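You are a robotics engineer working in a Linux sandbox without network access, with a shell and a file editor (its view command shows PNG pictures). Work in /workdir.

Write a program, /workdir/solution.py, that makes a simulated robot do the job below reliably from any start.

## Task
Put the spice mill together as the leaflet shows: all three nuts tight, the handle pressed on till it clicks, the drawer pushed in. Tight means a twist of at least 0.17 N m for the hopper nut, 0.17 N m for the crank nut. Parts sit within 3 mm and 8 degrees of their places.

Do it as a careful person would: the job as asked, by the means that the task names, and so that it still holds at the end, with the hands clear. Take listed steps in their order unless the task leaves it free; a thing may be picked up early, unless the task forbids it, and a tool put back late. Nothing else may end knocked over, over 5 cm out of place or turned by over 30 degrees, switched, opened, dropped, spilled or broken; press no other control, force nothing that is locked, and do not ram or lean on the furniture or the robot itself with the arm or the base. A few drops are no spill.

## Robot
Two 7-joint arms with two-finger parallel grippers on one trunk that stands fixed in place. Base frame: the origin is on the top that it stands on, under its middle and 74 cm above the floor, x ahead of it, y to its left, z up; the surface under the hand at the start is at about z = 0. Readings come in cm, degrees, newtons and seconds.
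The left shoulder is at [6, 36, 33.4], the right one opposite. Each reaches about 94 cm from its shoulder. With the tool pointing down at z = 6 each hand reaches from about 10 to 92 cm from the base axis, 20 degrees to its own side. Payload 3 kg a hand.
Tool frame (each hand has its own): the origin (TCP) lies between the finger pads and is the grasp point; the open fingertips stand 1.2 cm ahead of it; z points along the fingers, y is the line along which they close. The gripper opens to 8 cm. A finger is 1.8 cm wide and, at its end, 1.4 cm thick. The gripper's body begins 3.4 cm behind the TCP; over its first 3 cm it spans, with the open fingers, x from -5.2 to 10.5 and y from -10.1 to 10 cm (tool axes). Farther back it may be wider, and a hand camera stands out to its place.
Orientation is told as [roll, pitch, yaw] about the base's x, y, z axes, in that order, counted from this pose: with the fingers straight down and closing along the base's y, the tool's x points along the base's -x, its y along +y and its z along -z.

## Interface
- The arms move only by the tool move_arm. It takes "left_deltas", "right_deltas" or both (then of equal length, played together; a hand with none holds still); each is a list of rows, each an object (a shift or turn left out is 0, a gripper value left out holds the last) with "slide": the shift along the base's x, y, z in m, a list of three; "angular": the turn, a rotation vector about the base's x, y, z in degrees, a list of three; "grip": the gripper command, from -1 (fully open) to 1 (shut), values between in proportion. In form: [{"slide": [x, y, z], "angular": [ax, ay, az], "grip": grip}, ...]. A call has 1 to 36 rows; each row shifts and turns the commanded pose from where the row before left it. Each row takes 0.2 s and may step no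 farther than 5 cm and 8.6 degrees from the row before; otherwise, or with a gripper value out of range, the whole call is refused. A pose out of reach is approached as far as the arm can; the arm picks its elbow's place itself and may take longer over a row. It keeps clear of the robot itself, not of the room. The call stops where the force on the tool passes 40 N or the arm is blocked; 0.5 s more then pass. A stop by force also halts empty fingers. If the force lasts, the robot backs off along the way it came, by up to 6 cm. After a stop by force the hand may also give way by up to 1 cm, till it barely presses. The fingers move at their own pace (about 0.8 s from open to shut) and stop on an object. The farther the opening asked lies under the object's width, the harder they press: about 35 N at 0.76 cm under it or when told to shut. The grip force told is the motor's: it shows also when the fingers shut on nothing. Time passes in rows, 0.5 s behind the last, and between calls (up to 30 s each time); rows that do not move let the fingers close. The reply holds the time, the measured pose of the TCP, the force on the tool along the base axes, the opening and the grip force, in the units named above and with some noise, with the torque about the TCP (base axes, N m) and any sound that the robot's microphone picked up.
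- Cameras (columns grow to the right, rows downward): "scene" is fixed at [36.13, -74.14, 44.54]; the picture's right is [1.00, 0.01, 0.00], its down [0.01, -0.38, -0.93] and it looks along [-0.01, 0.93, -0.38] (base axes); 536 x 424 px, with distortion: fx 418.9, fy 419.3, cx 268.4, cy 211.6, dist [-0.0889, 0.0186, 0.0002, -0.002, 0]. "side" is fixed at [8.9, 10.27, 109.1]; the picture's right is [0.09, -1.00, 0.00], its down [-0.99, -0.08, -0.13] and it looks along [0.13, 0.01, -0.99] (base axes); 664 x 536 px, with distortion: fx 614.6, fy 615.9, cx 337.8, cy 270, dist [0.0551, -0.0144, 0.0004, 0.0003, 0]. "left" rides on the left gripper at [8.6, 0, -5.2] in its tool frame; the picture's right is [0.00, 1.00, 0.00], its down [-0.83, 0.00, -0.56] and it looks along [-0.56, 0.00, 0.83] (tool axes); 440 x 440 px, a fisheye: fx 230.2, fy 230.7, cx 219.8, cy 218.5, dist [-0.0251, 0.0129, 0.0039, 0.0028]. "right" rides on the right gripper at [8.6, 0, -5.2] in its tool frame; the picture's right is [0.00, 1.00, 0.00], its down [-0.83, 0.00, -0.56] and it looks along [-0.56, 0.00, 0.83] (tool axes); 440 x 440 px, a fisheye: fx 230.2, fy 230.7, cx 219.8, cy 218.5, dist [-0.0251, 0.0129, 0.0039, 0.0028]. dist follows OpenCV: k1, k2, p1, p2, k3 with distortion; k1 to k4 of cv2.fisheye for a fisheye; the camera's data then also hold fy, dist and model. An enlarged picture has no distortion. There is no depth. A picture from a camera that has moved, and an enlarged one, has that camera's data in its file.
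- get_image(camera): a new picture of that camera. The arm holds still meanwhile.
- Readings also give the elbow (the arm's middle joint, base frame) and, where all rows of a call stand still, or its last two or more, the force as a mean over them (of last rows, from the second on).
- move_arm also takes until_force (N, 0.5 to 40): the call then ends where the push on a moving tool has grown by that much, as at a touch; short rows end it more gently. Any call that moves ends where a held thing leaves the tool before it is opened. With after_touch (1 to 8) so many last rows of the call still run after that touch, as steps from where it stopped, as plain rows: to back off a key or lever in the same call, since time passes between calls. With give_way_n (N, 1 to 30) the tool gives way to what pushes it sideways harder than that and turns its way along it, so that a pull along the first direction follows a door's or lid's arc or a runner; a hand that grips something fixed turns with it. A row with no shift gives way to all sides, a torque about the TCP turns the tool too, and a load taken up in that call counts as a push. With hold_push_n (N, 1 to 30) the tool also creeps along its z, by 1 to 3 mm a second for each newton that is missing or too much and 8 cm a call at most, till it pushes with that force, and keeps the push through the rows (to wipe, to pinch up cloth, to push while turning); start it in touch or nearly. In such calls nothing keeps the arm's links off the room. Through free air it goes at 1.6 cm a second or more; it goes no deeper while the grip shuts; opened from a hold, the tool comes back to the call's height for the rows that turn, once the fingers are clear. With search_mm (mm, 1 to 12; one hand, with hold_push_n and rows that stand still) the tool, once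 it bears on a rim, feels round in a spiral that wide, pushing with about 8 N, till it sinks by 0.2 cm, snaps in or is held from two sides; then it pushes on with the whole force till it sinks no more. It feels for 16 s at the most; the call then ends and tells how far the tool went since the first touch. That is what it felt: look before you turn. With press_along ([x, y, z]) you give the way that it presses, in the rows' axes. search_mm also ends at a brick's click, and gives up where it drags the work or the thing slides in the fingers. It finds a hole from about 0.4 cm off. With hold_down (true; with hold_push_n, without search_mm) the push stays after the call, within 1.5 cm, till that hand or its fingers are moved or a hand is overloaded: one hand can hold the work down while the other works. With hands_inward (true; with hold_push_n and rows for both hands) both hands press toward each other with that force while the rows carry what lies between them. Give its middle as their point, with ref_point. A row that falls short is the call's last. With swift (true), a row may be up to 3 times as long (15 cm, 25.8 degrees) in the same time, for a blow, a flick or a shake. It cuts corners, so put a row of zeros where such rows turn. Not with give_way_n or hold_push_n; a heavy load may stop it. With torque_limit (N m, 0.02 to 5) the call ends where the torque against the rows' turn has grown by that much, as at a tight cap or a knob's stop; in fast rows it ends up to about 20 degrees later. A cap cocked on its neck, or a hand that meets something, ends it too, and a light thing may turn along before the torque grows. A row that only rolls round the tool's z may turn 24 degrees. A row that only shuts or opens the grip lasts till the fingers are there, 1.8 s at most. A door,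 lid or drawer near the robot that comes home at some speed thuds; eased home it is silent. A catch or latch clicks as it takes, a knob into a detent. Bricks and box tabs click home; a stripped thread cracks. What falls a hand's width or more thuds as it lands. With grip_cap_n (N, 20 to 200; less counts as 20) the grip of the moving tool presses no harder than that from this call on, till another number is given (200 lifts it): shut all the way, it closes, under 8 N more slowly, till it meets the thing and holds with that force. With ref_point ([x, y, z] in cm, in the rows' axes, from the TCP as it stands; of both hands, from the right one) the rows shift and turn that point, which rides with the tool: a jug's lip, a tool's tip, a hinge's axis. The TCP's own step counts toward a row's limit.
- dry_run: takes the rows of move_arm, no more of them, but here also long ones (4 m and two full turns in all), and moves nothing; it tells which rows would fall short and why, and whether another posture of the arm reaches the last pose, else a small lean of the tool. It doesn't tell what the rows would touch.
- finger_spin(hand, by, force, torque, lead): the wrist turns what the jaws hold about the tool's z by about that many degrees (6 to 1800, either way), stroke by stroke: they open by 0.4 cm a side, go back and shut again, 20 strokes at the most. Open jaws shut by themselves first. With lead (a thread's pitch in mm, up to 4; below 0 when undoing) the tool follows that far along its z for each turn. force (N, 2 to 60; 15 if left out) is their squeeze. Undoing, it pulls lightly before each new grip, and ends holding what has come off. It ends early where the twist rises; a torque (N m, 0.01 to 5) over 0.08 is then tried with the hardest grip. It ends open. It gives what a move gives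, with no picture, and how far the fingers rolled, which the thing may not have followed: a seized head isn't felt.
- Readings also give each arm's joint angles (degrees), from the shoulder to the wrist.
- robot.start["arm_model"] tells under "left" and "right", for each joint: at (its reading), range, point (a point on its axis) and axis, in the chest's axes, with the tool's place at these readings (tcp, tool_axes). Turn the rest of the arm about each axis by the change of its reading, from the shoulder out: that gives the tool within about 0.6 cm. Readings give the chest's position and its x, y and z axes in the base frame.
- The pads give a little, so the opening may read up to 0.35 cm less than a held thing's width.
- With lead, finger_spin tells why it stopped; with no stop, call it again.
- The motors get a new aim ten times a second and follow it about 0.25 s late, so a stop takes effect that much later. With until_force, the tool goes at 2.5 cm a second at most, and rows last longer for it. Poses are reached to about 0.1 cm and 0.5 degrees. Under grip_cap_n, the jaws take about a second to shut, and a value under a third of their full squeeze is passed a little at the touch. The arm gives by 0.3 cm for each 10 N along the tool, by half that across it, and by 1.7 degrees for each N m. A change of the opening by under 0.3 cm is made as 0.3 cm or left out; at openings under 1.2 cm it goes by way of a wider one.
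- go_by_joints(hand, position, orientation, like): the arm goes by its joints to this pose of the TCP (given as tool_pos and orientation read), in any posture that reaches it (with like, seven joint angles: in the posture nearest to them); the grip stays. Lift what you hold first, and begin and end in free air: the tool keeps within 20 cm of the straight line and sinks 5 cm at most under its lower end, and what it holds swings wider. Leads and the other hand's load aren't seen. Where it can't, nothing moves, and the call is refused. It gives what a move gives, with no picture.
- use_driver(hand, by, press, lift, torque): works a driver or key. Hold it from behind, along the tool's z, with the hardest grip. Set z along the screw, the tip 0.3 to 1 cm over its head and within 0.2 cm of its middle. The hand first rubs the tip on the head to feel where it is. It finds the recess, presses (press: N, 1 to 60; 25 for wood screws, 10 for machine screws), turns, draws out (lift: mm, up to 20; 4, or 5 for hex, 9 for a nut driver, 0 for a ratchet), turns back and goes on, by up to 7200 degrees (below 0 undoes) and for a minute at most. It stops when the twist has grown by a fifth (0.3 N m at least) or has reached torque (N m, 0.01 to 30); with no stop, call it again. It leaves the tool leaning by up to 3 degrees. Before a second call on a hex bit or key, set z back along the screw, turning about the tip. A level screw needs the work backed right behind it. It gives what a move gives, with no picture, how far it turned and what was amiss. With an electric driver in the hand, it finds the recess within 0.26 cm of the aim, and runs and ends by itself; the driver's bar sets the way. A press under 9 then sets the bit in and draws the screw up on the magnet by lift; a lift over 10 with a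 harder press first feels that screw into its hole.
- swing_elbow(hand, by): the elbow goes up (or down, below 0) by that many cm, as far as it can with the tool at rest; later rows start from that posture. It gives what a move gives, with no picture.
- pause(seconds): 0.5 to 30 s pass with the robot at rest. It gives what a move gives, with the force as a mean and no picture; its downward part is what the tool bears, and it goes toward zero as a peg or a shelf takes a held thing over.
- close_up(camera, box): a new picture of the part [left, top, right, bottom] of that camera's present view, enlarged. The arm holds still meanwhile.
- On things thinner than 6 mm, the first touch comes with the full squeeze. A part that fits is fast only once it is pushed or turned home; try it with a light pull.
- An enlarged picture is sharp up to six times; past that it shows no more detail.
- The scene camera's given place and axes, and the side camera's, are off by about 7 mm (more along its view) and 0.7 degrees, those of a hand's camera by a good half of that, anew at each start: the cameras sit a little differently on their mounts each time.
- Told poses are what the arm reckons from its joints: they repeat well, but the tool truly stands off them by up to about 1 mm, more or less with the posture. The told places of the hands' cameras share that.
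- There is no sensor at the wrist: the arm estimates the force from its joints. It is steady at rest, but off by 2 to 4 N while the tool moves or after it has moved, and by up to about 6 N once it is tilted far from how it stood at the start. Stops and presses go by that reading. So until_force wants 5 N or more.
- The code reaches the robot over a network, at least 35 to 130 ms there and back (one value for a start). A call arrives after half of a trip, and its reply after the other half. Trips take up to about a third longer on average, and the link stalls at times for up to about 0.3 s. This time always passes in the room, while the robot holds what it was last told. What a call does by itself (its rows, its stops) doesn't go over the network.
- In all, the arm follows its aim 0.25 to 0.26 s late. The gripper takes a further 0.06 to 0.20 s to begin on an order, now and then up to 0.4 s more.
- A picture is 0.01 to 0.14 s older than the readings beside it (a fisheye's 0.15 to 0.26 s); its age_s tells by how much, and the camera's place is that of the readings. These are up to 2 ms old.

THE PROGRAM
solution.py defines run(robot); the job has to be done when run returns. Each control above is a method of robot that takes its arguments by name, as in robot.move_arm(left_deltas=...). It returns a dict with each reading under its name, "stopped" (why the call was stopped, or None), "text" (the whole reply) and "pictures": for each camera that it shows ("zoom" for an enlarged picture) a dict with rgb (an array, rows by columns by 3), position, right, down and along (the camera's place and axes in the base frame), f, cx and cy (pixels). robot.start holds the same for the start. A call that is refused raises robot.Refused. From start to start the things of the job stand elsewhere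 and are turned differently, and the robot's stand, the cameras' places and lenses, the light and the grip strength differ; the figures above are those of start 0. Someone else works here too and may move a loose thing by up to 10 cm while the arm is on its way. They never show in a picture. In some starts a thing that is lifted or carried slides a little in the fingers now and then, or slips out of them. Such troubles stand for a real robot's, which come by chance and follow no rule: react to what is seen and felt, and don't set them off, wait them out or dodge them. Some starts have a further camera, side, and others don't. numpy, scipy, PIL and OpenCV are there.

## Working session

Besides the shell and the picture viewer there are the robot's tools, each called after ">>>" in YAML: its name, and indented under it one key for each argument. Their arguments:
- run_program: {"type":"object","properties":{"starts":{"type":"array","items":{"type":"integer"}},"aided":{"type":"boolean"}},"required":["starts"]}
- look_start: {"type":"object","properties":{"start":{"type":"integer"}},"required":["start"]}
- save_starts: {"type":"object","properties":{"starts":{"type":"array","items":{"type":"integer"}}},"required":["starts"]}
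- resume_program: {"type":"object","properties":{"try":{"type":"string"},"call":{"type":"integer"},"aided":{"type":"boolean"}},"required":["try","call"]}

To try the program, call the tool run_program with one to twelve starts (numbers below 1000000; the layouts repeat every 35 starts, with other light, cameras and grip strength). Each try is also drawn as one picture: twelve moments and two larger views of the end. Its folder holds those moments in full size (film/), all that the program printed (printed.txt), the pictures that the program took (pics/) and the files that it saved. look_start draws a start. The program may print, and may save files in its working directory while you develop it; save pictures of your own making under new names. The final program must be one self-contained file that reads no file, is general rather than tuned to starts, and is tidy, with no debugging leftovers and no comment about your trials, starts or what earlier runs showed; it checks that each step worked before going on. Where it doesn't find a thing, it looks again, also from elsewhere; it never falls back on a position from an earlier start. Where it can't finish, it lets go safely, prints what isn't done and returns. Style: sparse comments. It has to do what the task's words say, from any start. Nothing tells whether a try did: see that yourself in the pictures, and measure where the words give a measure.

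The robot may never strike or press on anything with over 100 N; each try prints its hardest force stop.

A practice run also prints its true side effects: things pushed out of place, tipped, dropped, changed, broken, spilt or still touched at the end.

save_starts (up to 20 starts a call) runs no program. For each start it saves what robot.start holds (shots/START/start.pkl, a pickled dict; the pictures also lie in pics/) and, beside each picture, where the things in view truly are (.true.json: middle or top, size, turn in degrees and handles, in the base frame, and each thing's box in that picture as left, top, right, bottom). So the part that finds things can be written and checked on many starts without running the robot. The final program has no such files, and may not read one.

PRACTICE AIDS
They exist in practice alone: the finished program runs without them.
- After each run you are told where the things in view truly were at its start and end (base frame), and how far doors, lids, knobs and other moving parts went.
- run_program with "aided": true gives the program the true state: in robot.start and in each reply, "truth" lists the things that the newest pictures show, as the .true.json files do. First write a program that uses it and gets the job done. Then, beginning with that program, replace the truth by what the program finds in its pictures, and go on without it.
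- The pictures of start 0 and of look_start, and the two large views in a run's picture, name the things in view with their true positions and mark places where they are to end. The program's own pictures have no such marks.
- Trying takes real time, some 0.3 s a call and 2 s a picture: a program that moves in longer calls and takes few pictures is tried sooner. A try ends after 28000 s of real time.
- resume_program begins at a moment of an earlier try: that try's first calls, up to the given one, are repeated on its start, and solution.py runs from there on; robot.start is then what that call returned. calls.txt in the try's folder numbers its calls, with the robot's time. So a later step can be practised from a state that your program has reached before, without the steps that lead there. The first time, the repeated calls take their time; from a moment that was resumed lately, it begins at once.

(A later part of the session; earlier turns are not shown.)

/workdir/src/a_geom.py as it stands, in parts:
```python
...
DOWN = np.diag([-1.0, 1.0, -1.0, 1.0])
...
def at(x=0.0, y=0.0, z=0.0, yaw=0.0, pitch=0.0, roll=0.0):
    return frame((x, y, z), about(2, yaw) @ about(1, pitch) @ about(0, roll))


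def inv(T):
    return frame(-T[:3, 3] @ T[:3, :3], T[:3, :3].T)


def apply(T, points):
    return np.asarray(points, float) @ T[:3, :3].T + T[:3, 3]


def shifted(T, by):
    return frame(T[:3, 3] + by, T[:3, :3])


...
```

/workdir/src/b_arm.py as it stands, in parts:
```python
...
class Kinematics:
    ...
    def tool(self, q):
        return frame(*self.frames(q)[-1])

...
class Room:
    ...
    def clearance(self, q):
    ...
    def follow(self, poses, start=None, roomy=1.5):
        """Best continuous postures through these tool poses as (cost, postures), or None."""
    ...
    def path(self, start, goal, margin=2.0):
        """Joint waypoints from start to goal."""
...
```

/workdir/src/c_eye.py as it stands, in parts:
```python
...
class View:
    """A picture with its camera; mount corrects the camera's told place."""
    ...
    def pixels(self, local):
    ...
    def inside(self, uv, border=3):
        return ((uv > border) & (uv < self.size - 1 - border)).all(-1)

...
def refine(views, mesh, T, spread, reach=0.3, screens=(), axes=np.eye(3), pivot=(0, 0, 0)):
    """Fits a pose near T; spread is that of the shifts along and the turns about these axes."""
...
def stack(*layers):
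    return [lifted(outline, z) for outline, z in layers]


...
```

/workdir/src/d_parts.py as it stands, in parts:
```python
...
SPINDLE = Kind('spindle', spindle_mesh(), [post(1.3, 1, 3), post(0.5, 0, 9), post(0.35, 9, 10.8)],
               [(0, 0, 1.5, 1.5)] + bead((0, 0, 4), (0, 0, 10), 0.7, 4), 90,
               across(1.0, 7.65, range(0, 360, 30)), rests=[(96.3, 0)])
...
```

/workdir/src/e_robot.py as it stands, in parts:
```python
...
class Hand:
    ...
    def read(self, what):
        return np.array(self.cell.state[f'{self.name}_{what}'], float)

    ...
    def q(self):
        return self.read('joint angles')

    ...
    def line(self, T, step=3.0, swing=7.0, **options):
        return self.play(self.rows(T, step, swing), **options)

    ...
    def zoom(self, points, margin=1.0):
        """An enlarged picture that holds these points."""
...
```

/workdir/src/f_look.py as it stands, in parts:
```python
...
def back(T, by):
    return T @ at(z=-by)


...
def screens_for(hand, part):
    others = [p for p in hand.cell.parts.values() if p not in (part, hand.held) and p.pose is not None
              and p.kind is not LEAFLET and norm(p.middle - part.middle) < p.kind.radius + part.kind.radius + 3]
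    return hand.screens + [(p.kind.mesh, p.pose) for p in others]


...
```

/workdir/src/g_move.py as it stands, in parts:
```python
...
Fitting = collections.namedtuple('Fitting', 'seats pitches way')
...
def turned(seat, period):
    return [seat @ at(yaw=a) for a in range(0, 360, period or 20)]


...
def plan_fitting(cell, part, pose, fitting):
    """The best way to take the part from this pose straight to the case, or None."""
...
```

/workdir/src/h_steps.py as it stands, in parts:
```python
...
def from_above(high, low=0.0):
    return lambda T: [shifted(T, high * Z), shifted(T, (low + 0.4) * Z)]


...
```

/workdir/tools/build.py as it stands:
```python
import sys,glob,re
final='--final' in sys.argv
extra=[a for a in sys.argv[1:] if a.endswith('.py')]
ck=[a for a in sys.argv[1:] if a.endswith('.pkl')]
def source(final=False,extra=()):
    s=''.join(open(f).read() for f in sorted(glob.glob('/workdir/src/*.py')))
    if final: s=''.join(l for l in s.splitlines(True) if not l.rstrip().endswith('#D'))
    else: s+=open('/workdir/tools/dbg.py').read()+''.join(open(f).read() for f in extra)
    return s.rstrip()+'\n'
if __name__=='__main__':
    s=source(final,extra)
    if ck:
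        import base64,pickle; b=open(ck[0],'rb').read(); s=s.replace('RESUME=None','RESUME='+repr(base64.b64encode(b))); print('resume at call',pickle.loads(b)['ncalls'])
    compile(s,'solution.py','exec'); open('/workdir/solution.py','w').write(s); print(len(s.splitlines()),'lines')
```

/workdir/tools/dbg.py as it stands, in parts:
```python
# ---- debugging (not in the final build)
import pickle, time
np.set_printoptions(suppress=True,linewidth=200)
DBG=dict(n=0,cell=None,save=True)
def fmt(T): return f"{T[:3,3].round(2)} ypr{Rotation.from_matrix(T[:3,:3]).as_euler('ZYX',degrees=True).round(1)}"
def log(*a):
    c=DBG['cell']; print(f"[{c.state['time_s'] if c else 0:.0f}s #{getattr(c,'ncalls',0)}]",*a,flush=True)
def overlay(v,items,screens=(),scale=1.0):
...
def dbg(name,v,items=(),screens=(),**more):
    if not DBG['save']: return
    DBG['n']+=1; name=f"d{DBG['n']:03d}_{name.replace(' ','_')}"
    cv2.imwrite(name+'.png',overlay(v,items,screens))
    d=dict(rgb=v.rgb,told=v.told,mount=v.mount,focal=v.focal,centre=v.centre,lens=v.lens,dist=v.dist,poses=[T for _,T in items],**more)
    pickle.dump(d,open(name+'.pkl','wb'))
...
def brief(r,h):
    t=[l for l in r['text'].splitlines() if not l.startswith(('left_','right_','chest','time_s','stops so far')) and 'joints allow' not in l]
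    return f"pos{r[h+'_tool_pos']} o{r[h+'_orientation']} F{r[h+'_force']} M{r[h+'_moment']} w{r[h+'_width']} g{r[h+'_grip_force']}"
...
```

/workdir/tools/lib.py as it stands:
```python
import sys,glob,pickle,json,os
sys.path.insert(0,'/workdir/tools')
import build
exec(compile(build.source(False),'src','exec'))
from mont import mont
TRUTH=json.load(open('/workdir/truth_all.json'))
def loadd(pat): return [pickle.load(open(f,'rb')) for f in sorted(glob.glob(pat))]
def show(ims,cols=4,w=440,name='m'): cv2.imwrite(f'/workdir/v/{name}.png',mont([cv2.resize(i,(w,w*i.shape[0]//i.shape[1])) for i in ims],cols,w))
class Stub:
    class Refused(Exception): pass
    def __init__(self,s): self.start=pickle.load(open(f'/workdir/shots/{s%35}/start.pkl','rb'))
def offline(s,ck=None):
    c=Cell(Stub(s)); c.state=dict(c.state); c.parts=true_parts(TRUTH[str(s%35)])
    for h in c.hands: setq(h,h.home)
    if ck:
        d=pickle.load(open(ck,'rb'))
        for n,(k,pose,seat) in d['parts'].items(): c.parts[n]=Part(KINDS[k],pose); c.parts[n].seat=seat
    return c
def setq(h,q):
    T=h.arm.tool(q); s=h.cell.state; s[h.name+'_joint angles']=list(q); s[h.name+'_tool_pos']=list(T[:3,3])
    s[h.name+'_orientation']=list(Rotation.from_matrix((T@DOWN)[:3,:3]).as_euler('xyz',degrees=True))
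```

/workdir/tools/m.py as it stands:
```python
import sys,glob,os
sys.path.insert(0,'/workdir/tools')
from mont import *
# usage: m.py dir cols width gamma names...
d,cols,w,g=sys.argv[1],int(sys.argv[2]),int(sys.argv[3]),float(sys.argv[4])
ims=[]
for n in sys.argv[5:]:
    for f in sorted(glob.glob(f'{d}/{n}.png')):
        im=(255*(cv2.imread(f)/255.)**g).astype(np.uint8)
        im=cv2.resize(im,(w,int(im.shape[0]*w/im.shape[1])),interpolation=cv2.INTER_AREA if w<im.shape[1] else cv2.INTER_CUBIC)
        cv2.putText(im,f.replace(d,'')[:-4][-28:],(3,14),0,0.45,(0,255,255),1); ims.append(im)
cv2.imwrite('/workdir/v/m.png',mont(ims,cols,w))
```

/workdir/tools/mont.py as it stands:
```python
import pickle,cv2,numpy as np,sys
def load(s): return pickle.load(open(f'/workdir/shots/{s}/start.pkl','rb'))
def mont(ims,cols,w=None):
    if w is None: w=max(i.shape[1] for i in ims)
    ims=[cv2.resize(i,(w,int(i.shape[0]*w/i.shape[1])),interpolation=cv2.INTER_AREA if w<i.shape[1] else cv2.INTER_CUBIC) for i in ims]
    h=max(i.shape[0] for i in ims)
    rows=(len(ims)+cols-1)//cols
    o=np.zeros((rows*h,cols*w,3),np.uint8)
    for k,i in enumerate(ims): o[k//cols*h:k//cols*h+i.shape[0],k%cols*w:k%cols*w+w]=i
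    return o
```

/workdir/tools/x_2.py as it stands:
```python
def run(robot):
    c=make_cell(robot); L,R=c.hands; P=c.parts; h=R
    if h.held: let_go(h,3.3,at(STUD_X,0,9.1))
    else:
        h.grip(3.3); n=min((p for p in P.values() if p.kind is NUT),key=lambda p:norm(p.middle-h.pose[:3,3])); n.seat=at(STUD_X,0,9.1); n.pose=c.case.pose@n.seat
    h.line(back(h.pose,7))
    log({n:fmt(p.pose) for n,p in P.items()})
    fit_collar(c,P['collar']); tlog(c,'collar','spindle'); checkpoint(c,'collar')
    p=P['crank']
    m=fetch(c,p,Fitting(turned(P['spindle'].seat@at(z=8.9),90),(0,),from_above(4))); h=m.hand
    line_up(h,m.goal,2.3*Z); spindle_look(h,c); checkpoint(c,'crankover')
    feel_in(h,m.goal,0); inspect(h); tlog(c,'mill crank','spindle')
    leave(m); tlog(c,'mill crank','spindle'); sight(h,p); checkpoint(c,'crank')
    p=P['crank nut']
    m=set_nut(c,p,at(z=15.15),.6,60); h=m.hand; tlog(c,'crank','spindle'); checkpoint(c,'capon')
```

>>> resume_program:
  try: "016_start18"
  call: 220
  aided: true

```text
start 18: the program crashed; ended at 311 s after 2 calls; force stops 0; side effects: none; picture: runs/019_start18/film.png
truly, at the start (base frame, cm): spice mill case middle [39.4, -2.6, 5.3], turned -96.0 degrees; burr spindle middle [36.2, 16.2, 6.2], turned -88.0 degrees; burr ring middle [47.6, 14.1, 1.2], turned 113.0 degrees; mill hopper middle [19.0, 20.9, 2.3], turned 60.0 degrees; spindle collar middle [44.1, 26.8, 0.6], turned 174.0 degrees; mill crank middle [28.8, -35.9, 1.2], turned 15.0 degrees; mill drawer middle [43.9, -23.3, 1.9], turned 21.0 degrees; hopper nut middle [32.8, -19.4, 0.7], turned 101.0 degrees; hopper nut middle [22.7, -27.3, 0.7], turned 83.0 degrees; crank nut middle [18.0, -42.0, 1.0], turned 37.0 degrees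; crank handle middle [24.0, -21.3, 1.3], turned 124.0 degrees; mill leaflet middle [63.5, 0.1, 13.3], turned -93.0 degrees; spindle holder middle [36.2, 16.2, 0.9], turned -88.0 degrees
truly, at the end (base frame, cm): spice mill case middle [39.4, -2.7, 5.3], turned -97.0 degrees; burr spindle middle [39.4, -2.7, 10.8], turned -99.0 degrees; mill hopper middle [39.4, -2.7, 10.9], turned 84.0 degrees; spindle collar middle [44.1, 26.8, 0.6], turned 174.0 degrees; mill crank middle [28.8, -35.9, 1.2], turned 15.0 degrees; mill drawer middle [43.9, -23.3, 1.9], turned 21.0 degrees; hopper nut middle [38.5, -9.8, 9.7], turned 101.0 degrees; hopper nut middle [22.7, -27.3, 0.7], turned 83.0 degrees; crank nut middle [18.0, -42.0, 1.0], turned 37.0 degrees; crank handle middle [24.0, -21.3, 1.3], turned 124.0 degrees; mill leaflet middle [63.5, 0.1, 13.3], turned -93.0 degrees; spindle holder middle [36.1, 16.2, 0.9], turned -88.0 degrees
[311s #222] {'case': '[39.4  -2.51  0.01] ypr[-95.9  -0.   -0. ]', 'spindle': '[39.4  -2.51  5.48] ypr[-95.9  -0.   -0. ]', 'burr ring': '[39.4  -2.51  6.91] ypr[24.1  0.   0. ]', 'hopper': '[39.4  -2.51  8.61] ypr[84.1  0.   0. ]', 'collar': '[44.1 26.8  0. ] ypr[174.   0.   0.]', 'crank': '[ 25.34 -36.83   0.  ] ypr[15.  0.  0.]', 'drawer': '[ 45.06 -26.33   0.  ] ypr[21.  0.  0.]', 'hopper nut': '[38.67 -9.67  9.11] ypr[-95.9  -0.   -0. ]', 'hopper nut 2': '[ 22.7 -27.3   0. ] ypr[83.  0.  0.]', 'crank nut': '[ 18. -42.   0.] ypr[37.  0.  0.]', 'handle': '[ 24.98 -22.75   1.4 ] ypr[-56.  86. 180.]', 'leaflet': '[53.91  0.6   0.  ] ypr[-93.   0.   0.]', 'holder': '[36.2 16.2  0. ] ypr[-88.   0.   0.]'}
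Traceback (most recent call last):
  File "solution.py", line 1362, in run
    fit_collar(c,P['collar']); tlog(c,'collar','spindle'); checkpoint(c,'collar')
    ~~~~~~~~~~^^^^^^^^^^^^^^^
  File "solution.py", line 1213, in fit_collar
    leave(drop_in(cell, part, at(z=13.1), (0, 20), 5.5, 3.6))
          ~~~~~~~^^^^^^^^^^^^^^^^^^^^^^^^^^^^^^^^^^^^^^^^^^^
  File "solution.py", line 1335, in drop_in
    seats=seats or turned(SEATS[part.kind],part.kind.period)
                          ^^^^^
NameError: name 'SEATS' is not defined
```

```bash
cd /workdir; cut -c1-300 runs/019_start18/printed.txt | tail -n +2 | head -90
```

```text
Traceback (most recent call last):
  File "solution.py", line 1362, in run
    fit_collar(c,P['collar']); tlog(c,'collar','spindle'); checkpoint(c,'collar')
    ~~~~~~~~~~^^^^^^^^^^^^^^^
  File "solution.py", line 1213, in fit_collar
    leave(drop_in(cell, part, at(z=13.1), (0, 20), 5.5, 3.6))
          ~~~~~~~^^^^^^^^^^^^^^^^^^^^^^^^^^^^^^^^^^^^^^^^^^^
  File "solution.py", line 1335, in drop_in
    seats=seats or turned(SEATS[part.kind],part.kind.period)
                          ^^^^^
NameError: name 'SEATS' is not defined
```

```bash
cd /workdir; cat > tools/x_0.py <<'E'
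def B(h,tag=''): log(tag,brief(h.cell.state,h.name))
def snap(h,tag,pts,m=3,items=()):
    v=h.zoom(pts,m); dbg(tag,v,items,tool=h.pose,w=h.width)
def spindle_look(h,c):
    sp=c.parts['spindle']; v=h.zoom(apply(sp.pose,[(0,0,8),(0,0,10.8)]),1.0); sc=screens_for(h,sp)
    s,T=refine([v],SPINDLE.mesh,sp.pose,(.02,.02,.1,3,3,10),.3,sc,pivot=(0,0,.6)); dbg('lean',v,[(SPINDLE.mesh,T)],sc,tool=h.pose)
    log('spindle',round(s,2),fmt(inv(c.parts['case'].pose)@T),'tip',apply(inv(c.parts['case'].pose)@T,(0,0,10.8)).round(2))
E
sed -i '/log({n:fmt/d' tools/x_2.py
python3 - <<'E'
p='/workdir/tools/dbg.py'; s=open(p).read()
s=s.replace('''print(f"[{c.state['time_s'] if c else 0:.0f}s #{getattr(c,'ncalls',0)}]",*a,flush=True)''','''print(f"[{c.state['time_s'] if c else 0:.0f}s #{getattr(c,'ncalls',0)}]",*a,file=open('log.txt','a'))''')
s=s.replace("Rotation.from_matrix(T[:3,:3]).as_euler('ZYX',degrees=True).round(1)","(Rotation.from_matrix(T[:3,:3]).as_euler('ZYX',degrees=True).round(1)+0)")
s=s.replace("import pickle, time","import pickle, time, warnings\nwarnings.filterwarnings('ignore',message='Gimbal')")
open(p,'w').write(s)
E
python3 tools/build.py tools/x_0.py tools/x_2.py runs/016_start18/ck_snug.pkl
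```

```text
resume at call 220
1352 lines
```

>>> resume_program:
  try: "016_start18"
  call: 220
  aided: true

```text
start 18: the program crashed; ended at 361 s after 38 calls; force stops 1, the hardest at 75 N; side effects: none; picture: runs/020_start18/film.png
truly, at the start (base frame, cm): spice mill case middle [39.4, -2.6, 5.3], turned -96.0 degrees; burr spindle middle [36.2, 16.2, 6.2], turned -88.0 degrees; burr ring middle [47.6, 14.1, 1.2], turned 113.0 degrees; mill hopper middle [19.0, 20.9, 2.3], turned 60.0 degrees; spindle collar middle [44.1, 26.8, 0.6], turned 174.0 degrees; mill crank middle [28.8, -35.9, 1.2], turned 15.0 degrees; mill drawer middle [43.9, -23.3, 1.9], turned 21.0 degrees; hopper nut middle [32.8, -19.4, 0.7], turned 101.0 degrees; hopper nut middle [22.7, -27.3, 0.7], turned 83.0 degrees; crank nut middle [18.0, -42.0, 1.0], turned 37.0 degrees; crank handle middle [24.0, -21.3, 1.3], turned 124.0 degrees; mill leaflet middle [63.5, 0.1, 13.3], turned -93.0 degrees; spindle holder middle [36.2, 16.2, 0.9], turned -88.0 degrees
truly, at the end (base frame, cm): spice mill case middle [39.4, -2.7, 5.3], turned -97.0 degrees; burr spindle middle [39.3, -2.7, 10.8], turned -81.0 degrees; burr ring middle [39.4, -2.7, 8.2], turned 23.0 degrees; mill hopper middle [39.4, -2.7, 10.9], turned 84.0 degrees; spindle collar middle [39.3, -2.7, 13.7], turned 146.0 degrees; mill crank middle [28.8, -35.9, 1.2], turned 15.0 degrees; mill drawer middle [43.9, -23.3, 1.9], turned 21.0 degrees; hopper nut middle [38.5, -9.8, 9.7], turned 101.0 degrees; hopper nut middle [22.7, -27.3, 0.7], turned 83.0 degrees; crank nut middle [18.0, -42.0, 1.0], turned 37.0 degrees; crank handle middle [24.0, -21.3, 1.3], turned 124.0 degrees
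Traceback (most recent call last):
  File "solution.py", line 1347, in run
    m=fetch(c,p,Fitting(turned(P['spindle'].seat@at(z=8.9),90),(0,),from_above(4))); h=m.hand
  File "solution.py", line 1139, in fetch
    take(part, move)
    ~~~~^^^^^^^^^^^^
  File "solution.py", line 1097, in take
    hand.travel(move.q_from, back(part.pose @ move.grasp, 6))
    ~~~~~~~~~~~^^^^^^^^^^^^^^^^^^^^^^^^^^^^^^^^^^^^^^^^^^^^^^
  File "solution.py", line 852, in travel
    self.hop(q, T if np.allclose(q, goal) else None)
    ~~~~~~~~^^^^^^^^^^^^^^^^^^^^^^^^^^^^^^^^^^^^^^^^
  File "solution.py", line 844, in hop
    raise Failed(f"the {self.name} arm was stopped: {reply['stopped']}")
<run_path>.Failed: the left arm was stopped: stopped (left hand): the force on the tool passed its limit at 75 N (the readings are from after the stop); the commanded pose is now the measured one
```

```bash
cd /workdir; cut -c1-260 runs/020_start18/log.txt | head -90
```

```text
[311s #222] fit plan collar left 1.26 2.35 [-0.11  0.04  1.59] ypr[160.  20.   0.]
[319s #227] sight collar 0.78 0.71 [44.23 26.85  0.09] ypr[174.   0.   0.] moved [-0.12 -0.07  0.09] ypr[0. 0. 0.]
[327s #234] gripped pos[44.35, 26.79, 1.67] o[0.1, 19.9, -25.9] F[1.0, -0.7, -1.5] M[-0.05, 0.09, -0.01] w2.15 g34.7
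[328s #236] inspect collar 0.64 change [ 0.04  0.16 -0.02] ypr[-0.1  0.5 -0.2]
[333s #239] sight case 0.76 0.71 [39.4  -2.63  0.  ] ypr[-96.2   0.    0. ] moved [ 0.12  0.01 -0.01] ypr[-0.4  0.   0. ]
[333s #240] inspect collar 0.69 change [ 0.08 -0.01  0.03] ypr[ 0.   0.  -0.1]
[337s #246] sight case 0.76 0.66 [39.47 -2.6  -0.05] ypr[-96.8   0.    0. ] moved [-0.03  0.06 -0.05] ypr[-0.5  0.   0. ]
[337s #247] inspect collar 0.68 change [-0.06 -0.06 -0.06] ypr[-0.2  0.3  0. ]
[339s #249] aligned pos[39.48, -2.81, 18.2] o[-0.5, 18.7, -56.9] F[1.6, -0.3, -1.5] M[-0.05, 0.18, -0.03] w2.15 g34.4
[345s #250] move_arm says ["stopped in row 25 (left hand): the force on the tool changed by as much as was asked; the commanded pose now lies on the row's line, as far along as the tool got"]
[345s #250] lowered 0.24 pos[39.53, -2.82, 14.8] o[-0.1, 19.3, -56.7] F[1.0, -0.8, 0.6] M[-0.1, 0.13, 0.1] w2.15 g35.3
[351s #251] move_arm says ['the left tool went since the first touch: [0.12, -0.08, -0.03]', 'stopped in row 5 (left hand): it sank and bears again, or is held from two sides; the commanded pose is now the measured one']
[351s #251] felt 0.19 pos[39.67, -2.9, 14.75] o[-0.3, 19.4, -56.4] F[1.1, 0.1, -0.5] M[-0.12, 0.23, 0.29] w2.15 g34.8
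[353s #254]   TRUE burr spindle [39.3, -2.7, 10.8] rel [ 0.01 -0.1  10.8 ] yaw -81.0 16.0 tilt 0 [5.4, 16.2] {}
[353s #254]   TRUE spindle collar [39.3, -2.7, 13.7] rel [ 0.01 -0.1  13.7 ] yaw 146.0 -117.0 tilt 0 [13.1, 14.2] {}
[354s #255] CHECKPOINT collar
[354s #255] fit plan crank left 5.25 1.78 [1.6  0.   1.35] ypr[180.   0.   0.]
[361s #258] go_by_joints says ['stopped (left hand): the force on the tool passed its limit at 75 N (the readings are from after the stop); the commanded pose is now the measured one']
```

View /workdir/runs/020_start18/film.png

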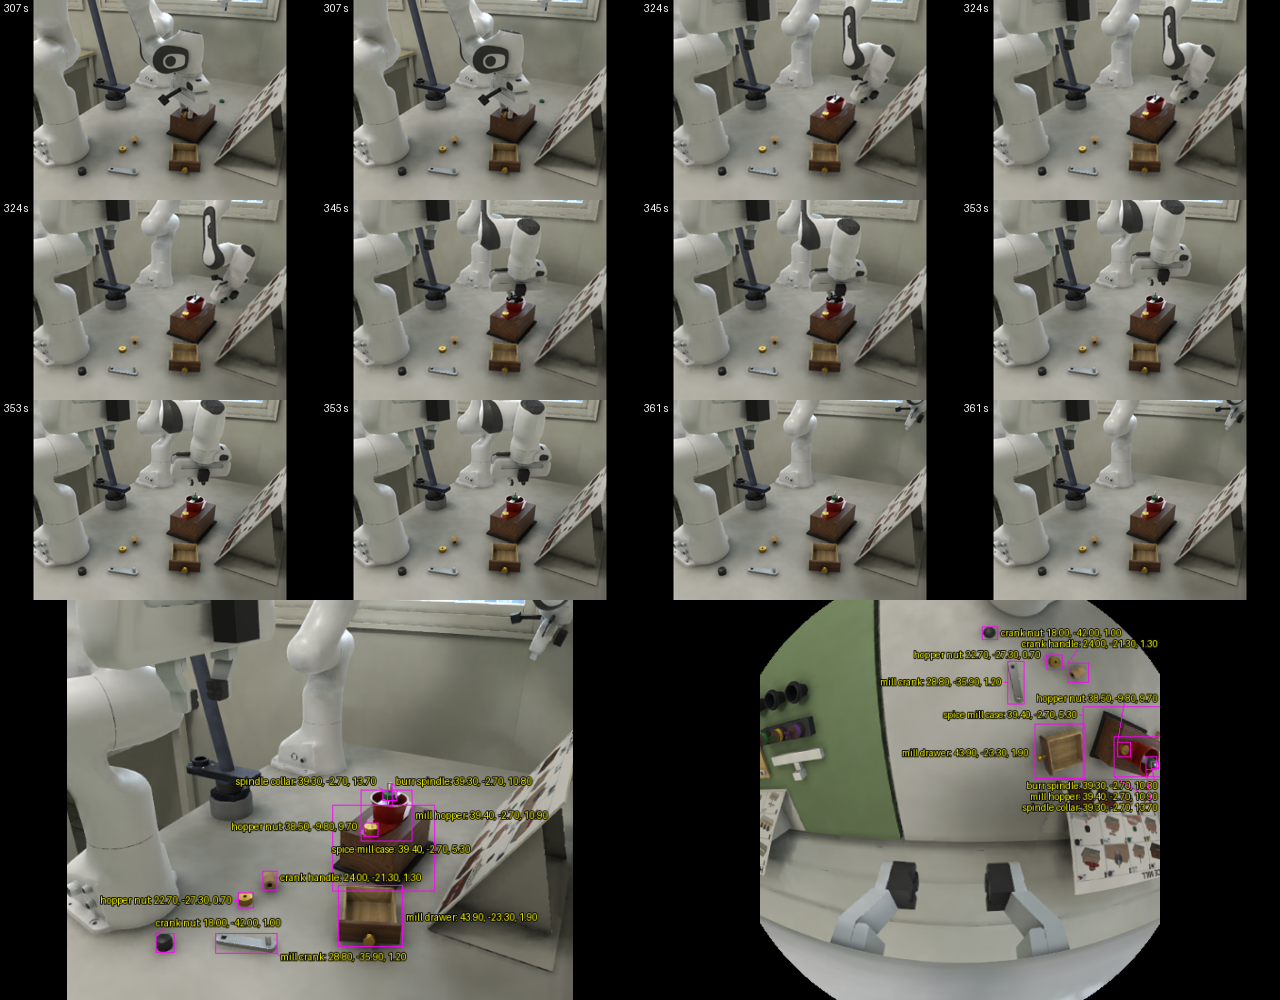

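```bash
cd /workdir; tail -6 runs/020_start18/calls.txt | cut -c1-700; python3 - <<'E'
import json
T=json.load(open('/workdir/truth_all.json'))
for t in T['18']: print(t)
E
```

```text
253 353.2 s move_arm
254 353.3 s get_image
255 354.4 s pause
256 355.3 s move_arm
257 360.2 s go_by_joints
258 361.3 s go_by_joints
{'name': 'burr ring', 'centre': [47.6, 14.1, 1.2], 'size': [4.2, 4.8, 2.4], 'yaw': 113.0, 'tilt': 0, 'foot_top_z': [0.0, 2.4]}
{'name': 'burr spindle', 'centre': [36.2, 16.2, 6.2], 'size': [2.6, 2.6, 10.8], 'yaw': -88.0, 'tilt': 0, 'foot_top_z': [0.8, 11.6]}
{'name': 'crank handle', 'centre': [24.0, -21.3, 1.3], 'size': [2.6, 2.6, 3.5], 'yaw': 124.0, 'tilt': 94, 'foot_top_z': [-0.1, 2.7]}
{'name': 'crank nut', 'centre': [18.0, -42.0, 1.0], 'size': [2.5, 2.5, 2.0], 'yaw': 37.0, 'tilt': 0, 'foot_top_z': [0.0, 2.0]}
{'name': 'hopper nut', 'centre': [32.8, -19.4, 0.7], 'size': [2.5, 2.5, 1.3], 'yaw': 101.0, 'tilt': 0, 'foot_top_z': [0.0, 1.3]}
{'name': 'hopper nut', 'centre': [22.7, -27.3, 0.7], 'size': [2.5, 2.5, 1.3], 'yaw': 83.0, 'tilt': 0, 'foot_top_z': [0.0, 1.3]}
{'name': 'mill crank', 'centre': [28.8, -35.9, 1.2], 'size': [9.2, 1.8, 2.4], 'yaw': 15.0, 'tilt': 0, 'foot_top_z': [0.0, 2.4]}
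{'name': 'mill drawer', 'centre': [43.9, -23.3, 1.9], 'size': [9.6, 12.3, 3.8], 'yaw': 21.0, 'tilt': 0, 'foot_top_z': [0.0, 3.9]}
{'name': 'mill hopper', 'centre': [19.0, 20.9, 2.3], 'size': [17.4, 7.2, 4.5], 'yaw': 60.0, 'tilt': 0, 'foot_top_z': [0.0, 4.5]}
{'name': 'mill leaflet', 'centre': [63.5, 0.1, 13.3], 'size': [42.0, 19.3, 26.5], 'yaw': -93.0, 'tilt': 0, 'foot_top_z': [0.0, 26.5]}
{'name': 'spice mill case', 'centre': [39.4, -2.6, 5.3], 'size': [19.0, 13.2, 10.5], 'yaw': -96.0, 'tilt': 0, 'foot_top_z': [0.0, 10.5]}
{'name': 'spindle collar', 'centre': [44.1, 26.8, 0.6], 'size': [2.4, 2.4, 1.1], 'yaw': 174.0, 'tilt': 0, 'foot_top_z': [0.0, 1.1]}
{'name': 'spindle holder', 'centre': [36.2, 16.2, 0.9], 'size': [6.0, 6.0, 1.8], 'yaw': -88.0, 'tilt': 0, 'foot_top_z': [0.0, 1.8]}
```

```bash
cd /workdir/tools; ls ../runs/020_start18/pics | tail -8; cat > t_b.py <<'E'
from lib import *
c=offline(18,'/workdir/runs/020_start18/ck_collar.pkl'); P=c.parts; p=P['crank']; L,R=c.hands
f=Fitting(turned(P['spindle'].seat@at(z=8.9),90),(0,),from_above(4))
m=plan_fitting(c,p,p.pose,f); print(m.hand.name,m.cost,m.q_from.round(),m.q_to.round())
T=shifted(back(at(39.67,-2.9,14.75,-56.4,19.4)@DOWN,4),2*Z)
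r=L.room().follow([T]); q=r[1][0]; print(q.round()); setq(L,q); c.state['left_width']=3.4
room=L.room(); last=q
for w in room.path(q,m.q_from):
    for s in np.linspace(last,w,6): print(s.round(),fmt(L.arm.tool(s)@DOWN),room.clearance(s).round(1))
    last=w; print()
E
OMP_NUM_THREADS=1 python3 t_b.py
```

```text
286_zoom.json
286_zoom.png
292_zoom.json
292_zoom.png
293_zoom.json
293_zoom.png
301_scene.json
301_scene.png
left 5.245628964600526 [-135.  -68. -133.   68.  -49.   64.  -71.] [  34.    7.   14.  132.   -3.   41. -137.]
[ 49.  16.   1. 114.  -3.  69.  -5.]
[ 49.  16.   1. 114.  -3.  69.  -5.] [40.41 -4.01 20.52] ypr[-56.4  19.4   0. ] [3.8]
[ 13.  19. -25. 101.  -9.  73. -24.] [64.09 50.52 28.82] ypr[-14.8  16.7   9.6] [3.5]
[-24.  21. -50.  88. -15.  76. -44.] [23.85 98.05 43.18] ypr[28.9 20.7 23.5] [9.]
[-61.  24. -76.  75. -21.  80. -63.] [-34.96  84.41  62.92] ypr[78.4 30.4 39.6] [9.]
[ -97.   27. -102.   62.  -27.   83.  -83.] [-47.23  32.93  84.5 ] ypr[137.8  41.4  58.4] [9.]
[-134.   30. -127.   49.  -33.   87. -102.] [-14.06   9.01 102.52] ypr[-151.7   47.6   80.2] [9.]

[-134.   30. -127.   49.  -33.   87. -102.] [-14.06   9.01 102.52] ypr[-151.7   47.6   80.2] [9.]
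[-136.   13. -132.   52.  -33.   82. -102.] [ 4.11 -7.03 97.85] ypr[-160.7   40.9   60.8] [9.]
[-139.   -3. -136.   55.  -32.   78. -101.] [ 22.05 -19.52  85.88] ypr[-165.5   32.4   44.7] [9.]
[-141.  -19. -140.   59.  -31.   73. -100.] [ 37.6  -27.13  67.76] ypr[-167.1   23.1   30.6] [6.5]
[-144.  -35. -144.   62.  -30.   68.  -99.] [ 48.7  -29.22  45.36] ypr[-166.2   13.6   17.6] [5.9]
[-147.  -52. -149.   66.  -30.   64.  -98.] [ 53.8  -25.83  21.1 ] ypr[-163.3    4.3    4.8] [6.4]

[-147.  -52. -149.   66.  -30.   64.  -98.] [ 53.8  -25.83  21.1 ] ypr[-163.3    4.3    4.8] [6.4]
[-144.  -55. -146.   66.  -33.   64.  -93.] [ 48.84 -28.77  17.87] ypr[-163.8    3.4    3.5] [8.7]
[-142.  -58. -143.   67.  -37.   64.  -87.] [ 43.61 -31.3   14.87] ypr[-164.2    2.5    2.4] [5.3]
[-140.  -61. -140.   67.  -41.   64.  -82.] [ 38.18 -33.42  12.12] ypr[-164.6    1.7    1.4] [4.3]
[-137.  -64. -136.   68.  -45.   64.  -76.] [ 32.59 -35.12   9.61] ypr[-164.9    0.9    0.6] [4.9]
[-135.  -68. -133.   68.  -49.   64.  -71.] [ 26.89 -36.41   7.35] ypr[-165.    0.    0.] [1.7]
```

```bash
cd /workdir/tools; cat > t_b.py <<'E'
from lib import *
def ortho(v,res=.5):
    xs=np.arange(100,-40,-res); ys=np.arange(120,-110,-res)
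    P=np.stack(np.broadcast_arrays(xs[:,None],ys[None],0),-1)
    loc=apply(inv(v.pose),P); uv=v.pixels(loc).astype(np.float32); ok=v.inside(uv)&(loc[...,2]>3)
    return cv2.remap(v.rgb,uv,None,cv2.INTER_LINEAR)*ok[...,None]
ims=[]
for s in (18,30,0,7,12,27):
    st=Stub(s).start
    for n in ('scene','left','right'):
        im=np.ascontiguousarray((255*(ortho(View(st['pictures'][n]))/255)**.7).astype(np.uint8)[:,:,::-1])
        for y in (-80,-60,60,80,100): cv2.line(im,(int((120-y)*2),0),(int((120-y)*2),280),(0,255,255),1)
        for x in (0,60,80): cv2.line(im,(0,int((100-x)*2)),(460,int((100-x)*2)),(0,255,255),1)
        ims.append(im)
show(ims,3,460)
E
OMP_NUM_THREADS=1 python3 t_b.py
```

```text
(no output)
```

View /workdir/v/m.png

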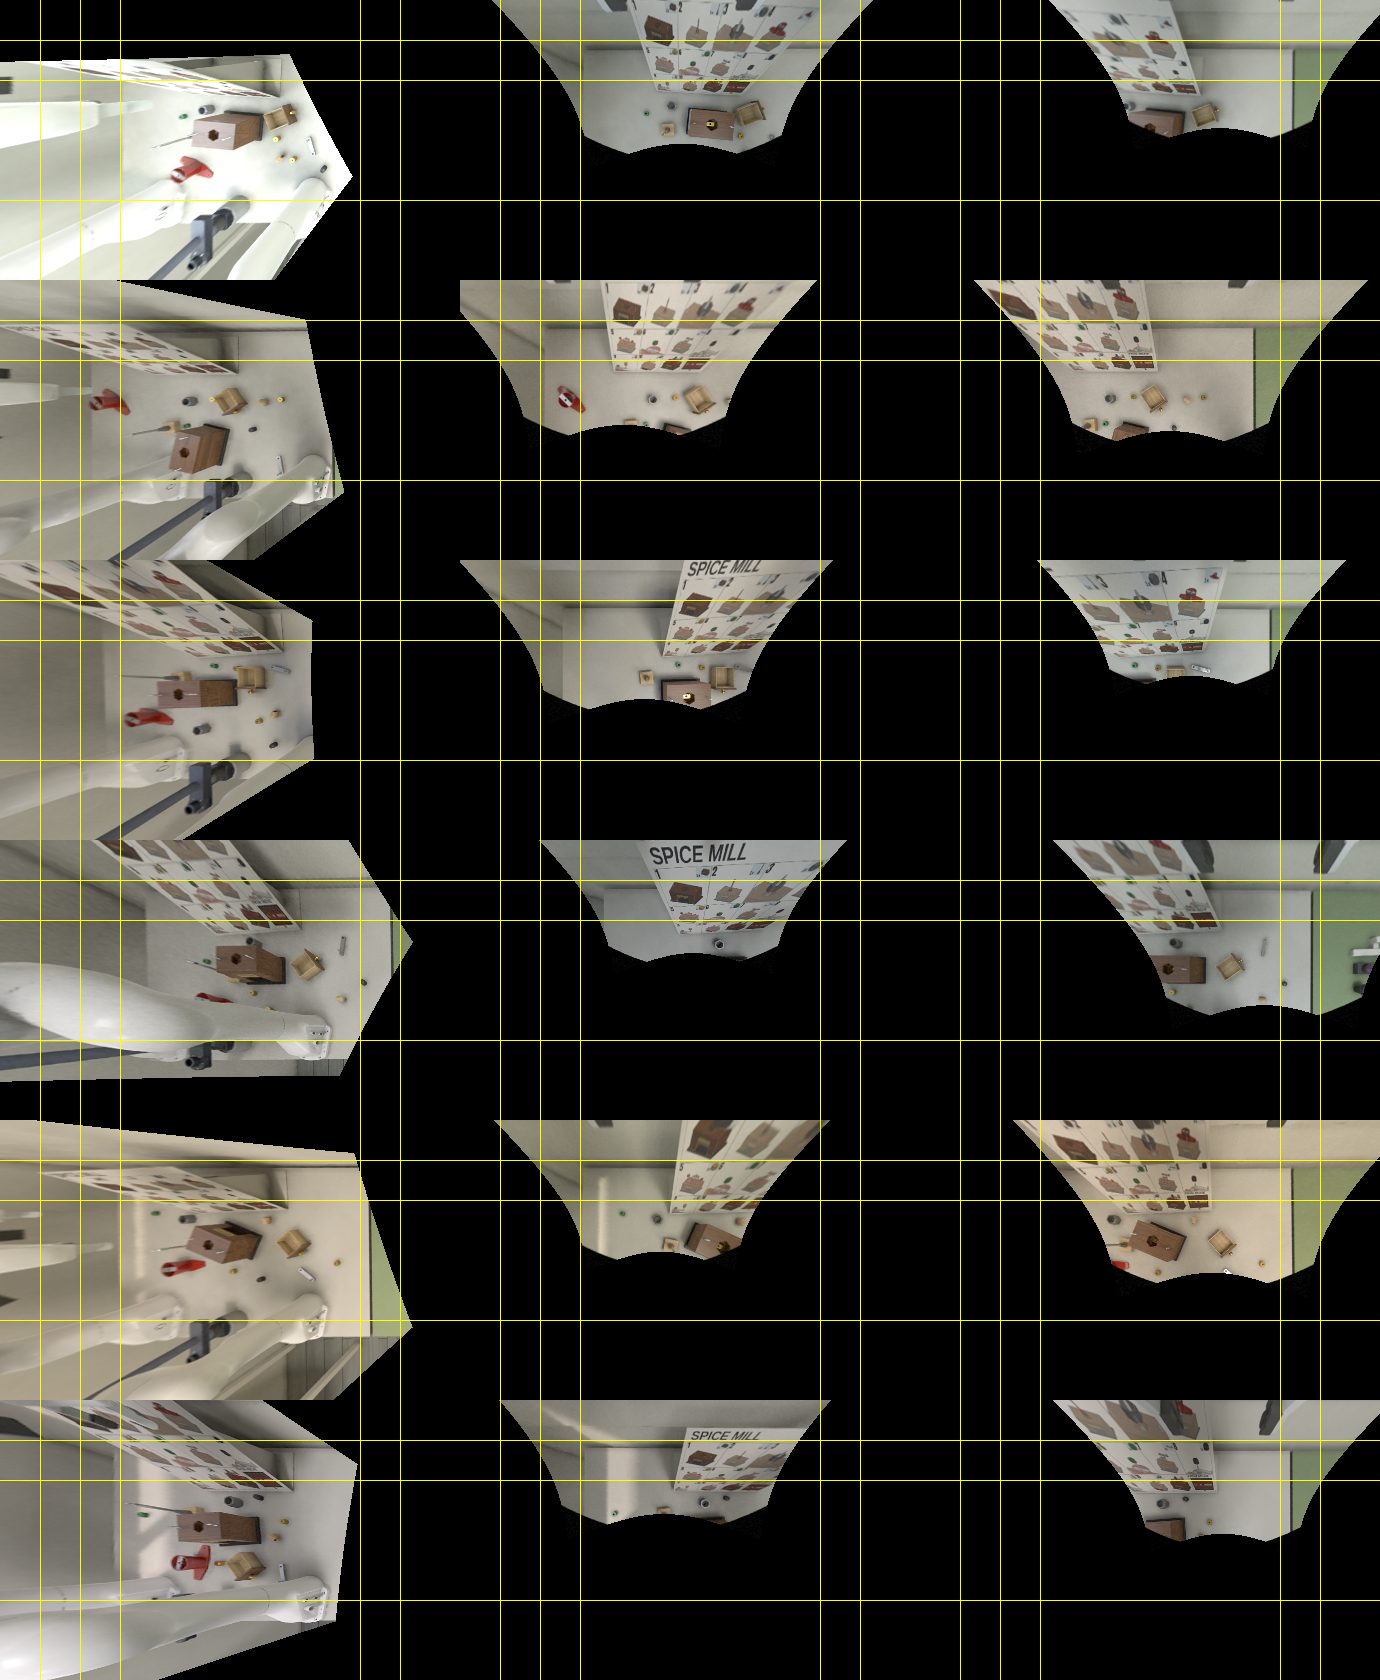

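```bash
cd /workdir; cat > solution.py <<'E'
def run(robot):
    s=robot.start
    print({k:s[k] for k in s if k.startswith('left')})
    robot.get_image(camera='left'); robot.get_image(camera='scene')
E
```

```text
(no output)
```

>>> resume_program:
  try: "020_start18"
  call: 258

```text
start 18: the program ran to its end; ended at 362 s after 2 calls; force stops 1, the hardest at 75 N; side effects: none; picture: runs/021_start18/film.png
truly, at the start (base frame, cm): spice mill case middle [39.4, -2.6, 5.3], turned -96.0 degrees; burr spindle middle [36.2, 16.2, 6.2], turned -88.0 degrees; burr ring middle [47.6, 14.1, 1.2], turned 113.0 degrees; mill hopper middle [19.0, 20.9, 2.3], turned 60.0 degrees; spindle collar middle [44.1, 26.8, 0.6], turned 174.0 degrees; mill crank middle [28.8, -35.9, 1.2], turned 15.0 degrees; mill drawer middle [43.9, -23.3, 1.9], turned 21.0 degrees; hopper nut middle [32.8, -19.4, 0.7], turned 101.0 degrees; hopper nut middle [22.7, -27.3, 0.7], turned 83.0 degrees; crank nut middle [18.0, -42.0, 1.0], turned 37.0 degrees; crank handle middle [24.0, -21.3, 1.3], turned 124.0 degrees; mill leaflet middle [63.5, 0.1, 13.3], turned -93.0 degrees; spindle holder middle [36.2, 16.2, 0.9], turned -88.0 degrees
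truly, at the end (base frame, cm): spice mill case middle [39.4, -2.7, 5.3], turned -97.0 degrees; burr spindle middle [39.3, -2.7, 10.8], turned -81.0 degrees; mill hopper middle [39.4, -2.7, 10.9], turned 84.0 degrees; spindle collar middle [39.3, -2.7, 13.7], turned 146.0 degrees; mill crank middle [28.8, -35.9, 1.2], turned 15.0 degrees; mill drawer middle [43.9, -23.3, 1.9], turned 21.0 degrees; hopper nut middle [38.5, -9.8, 9.7], turned 101.0 degrees; hopper nut middle [22.7, -27.3, 0.7], turned 83.0 degrees; crank nut middle [18.0, -42.0, 1.0], turned 37.0 degrees; crank handle middle [24.0, -21.3, 1.3], turned 124.0 degrees
{'left_tool_pos': [57.56, 69.6, 32.54], 'left_orientation': [13.8, 18.1, -2.4], 'left_force': [1.6, -0.2, -3.2], 'left_moment': [-0.03, 0.16, 0.13], 'left_width': 3.35, 'left_grip_force': 0.3, 'left_joint angles': [0.1, 19.3, -31.0, 97.2, -12.0, 74.0, -30.6], 'left_elbow': [23.11, 40.19, 60.9]}
```

```bash
cd /workdir; ls runs/021_start18/pics | tail -4; python3 tools/m.py runs/021_start18/pics 2 640 0.8 '30[5-9]_left' '30[5-9]_scene' '31*_left' '31*_scene'
```

```text
307_left.json
307_left.png
308_scene.json
308_scene.png
```

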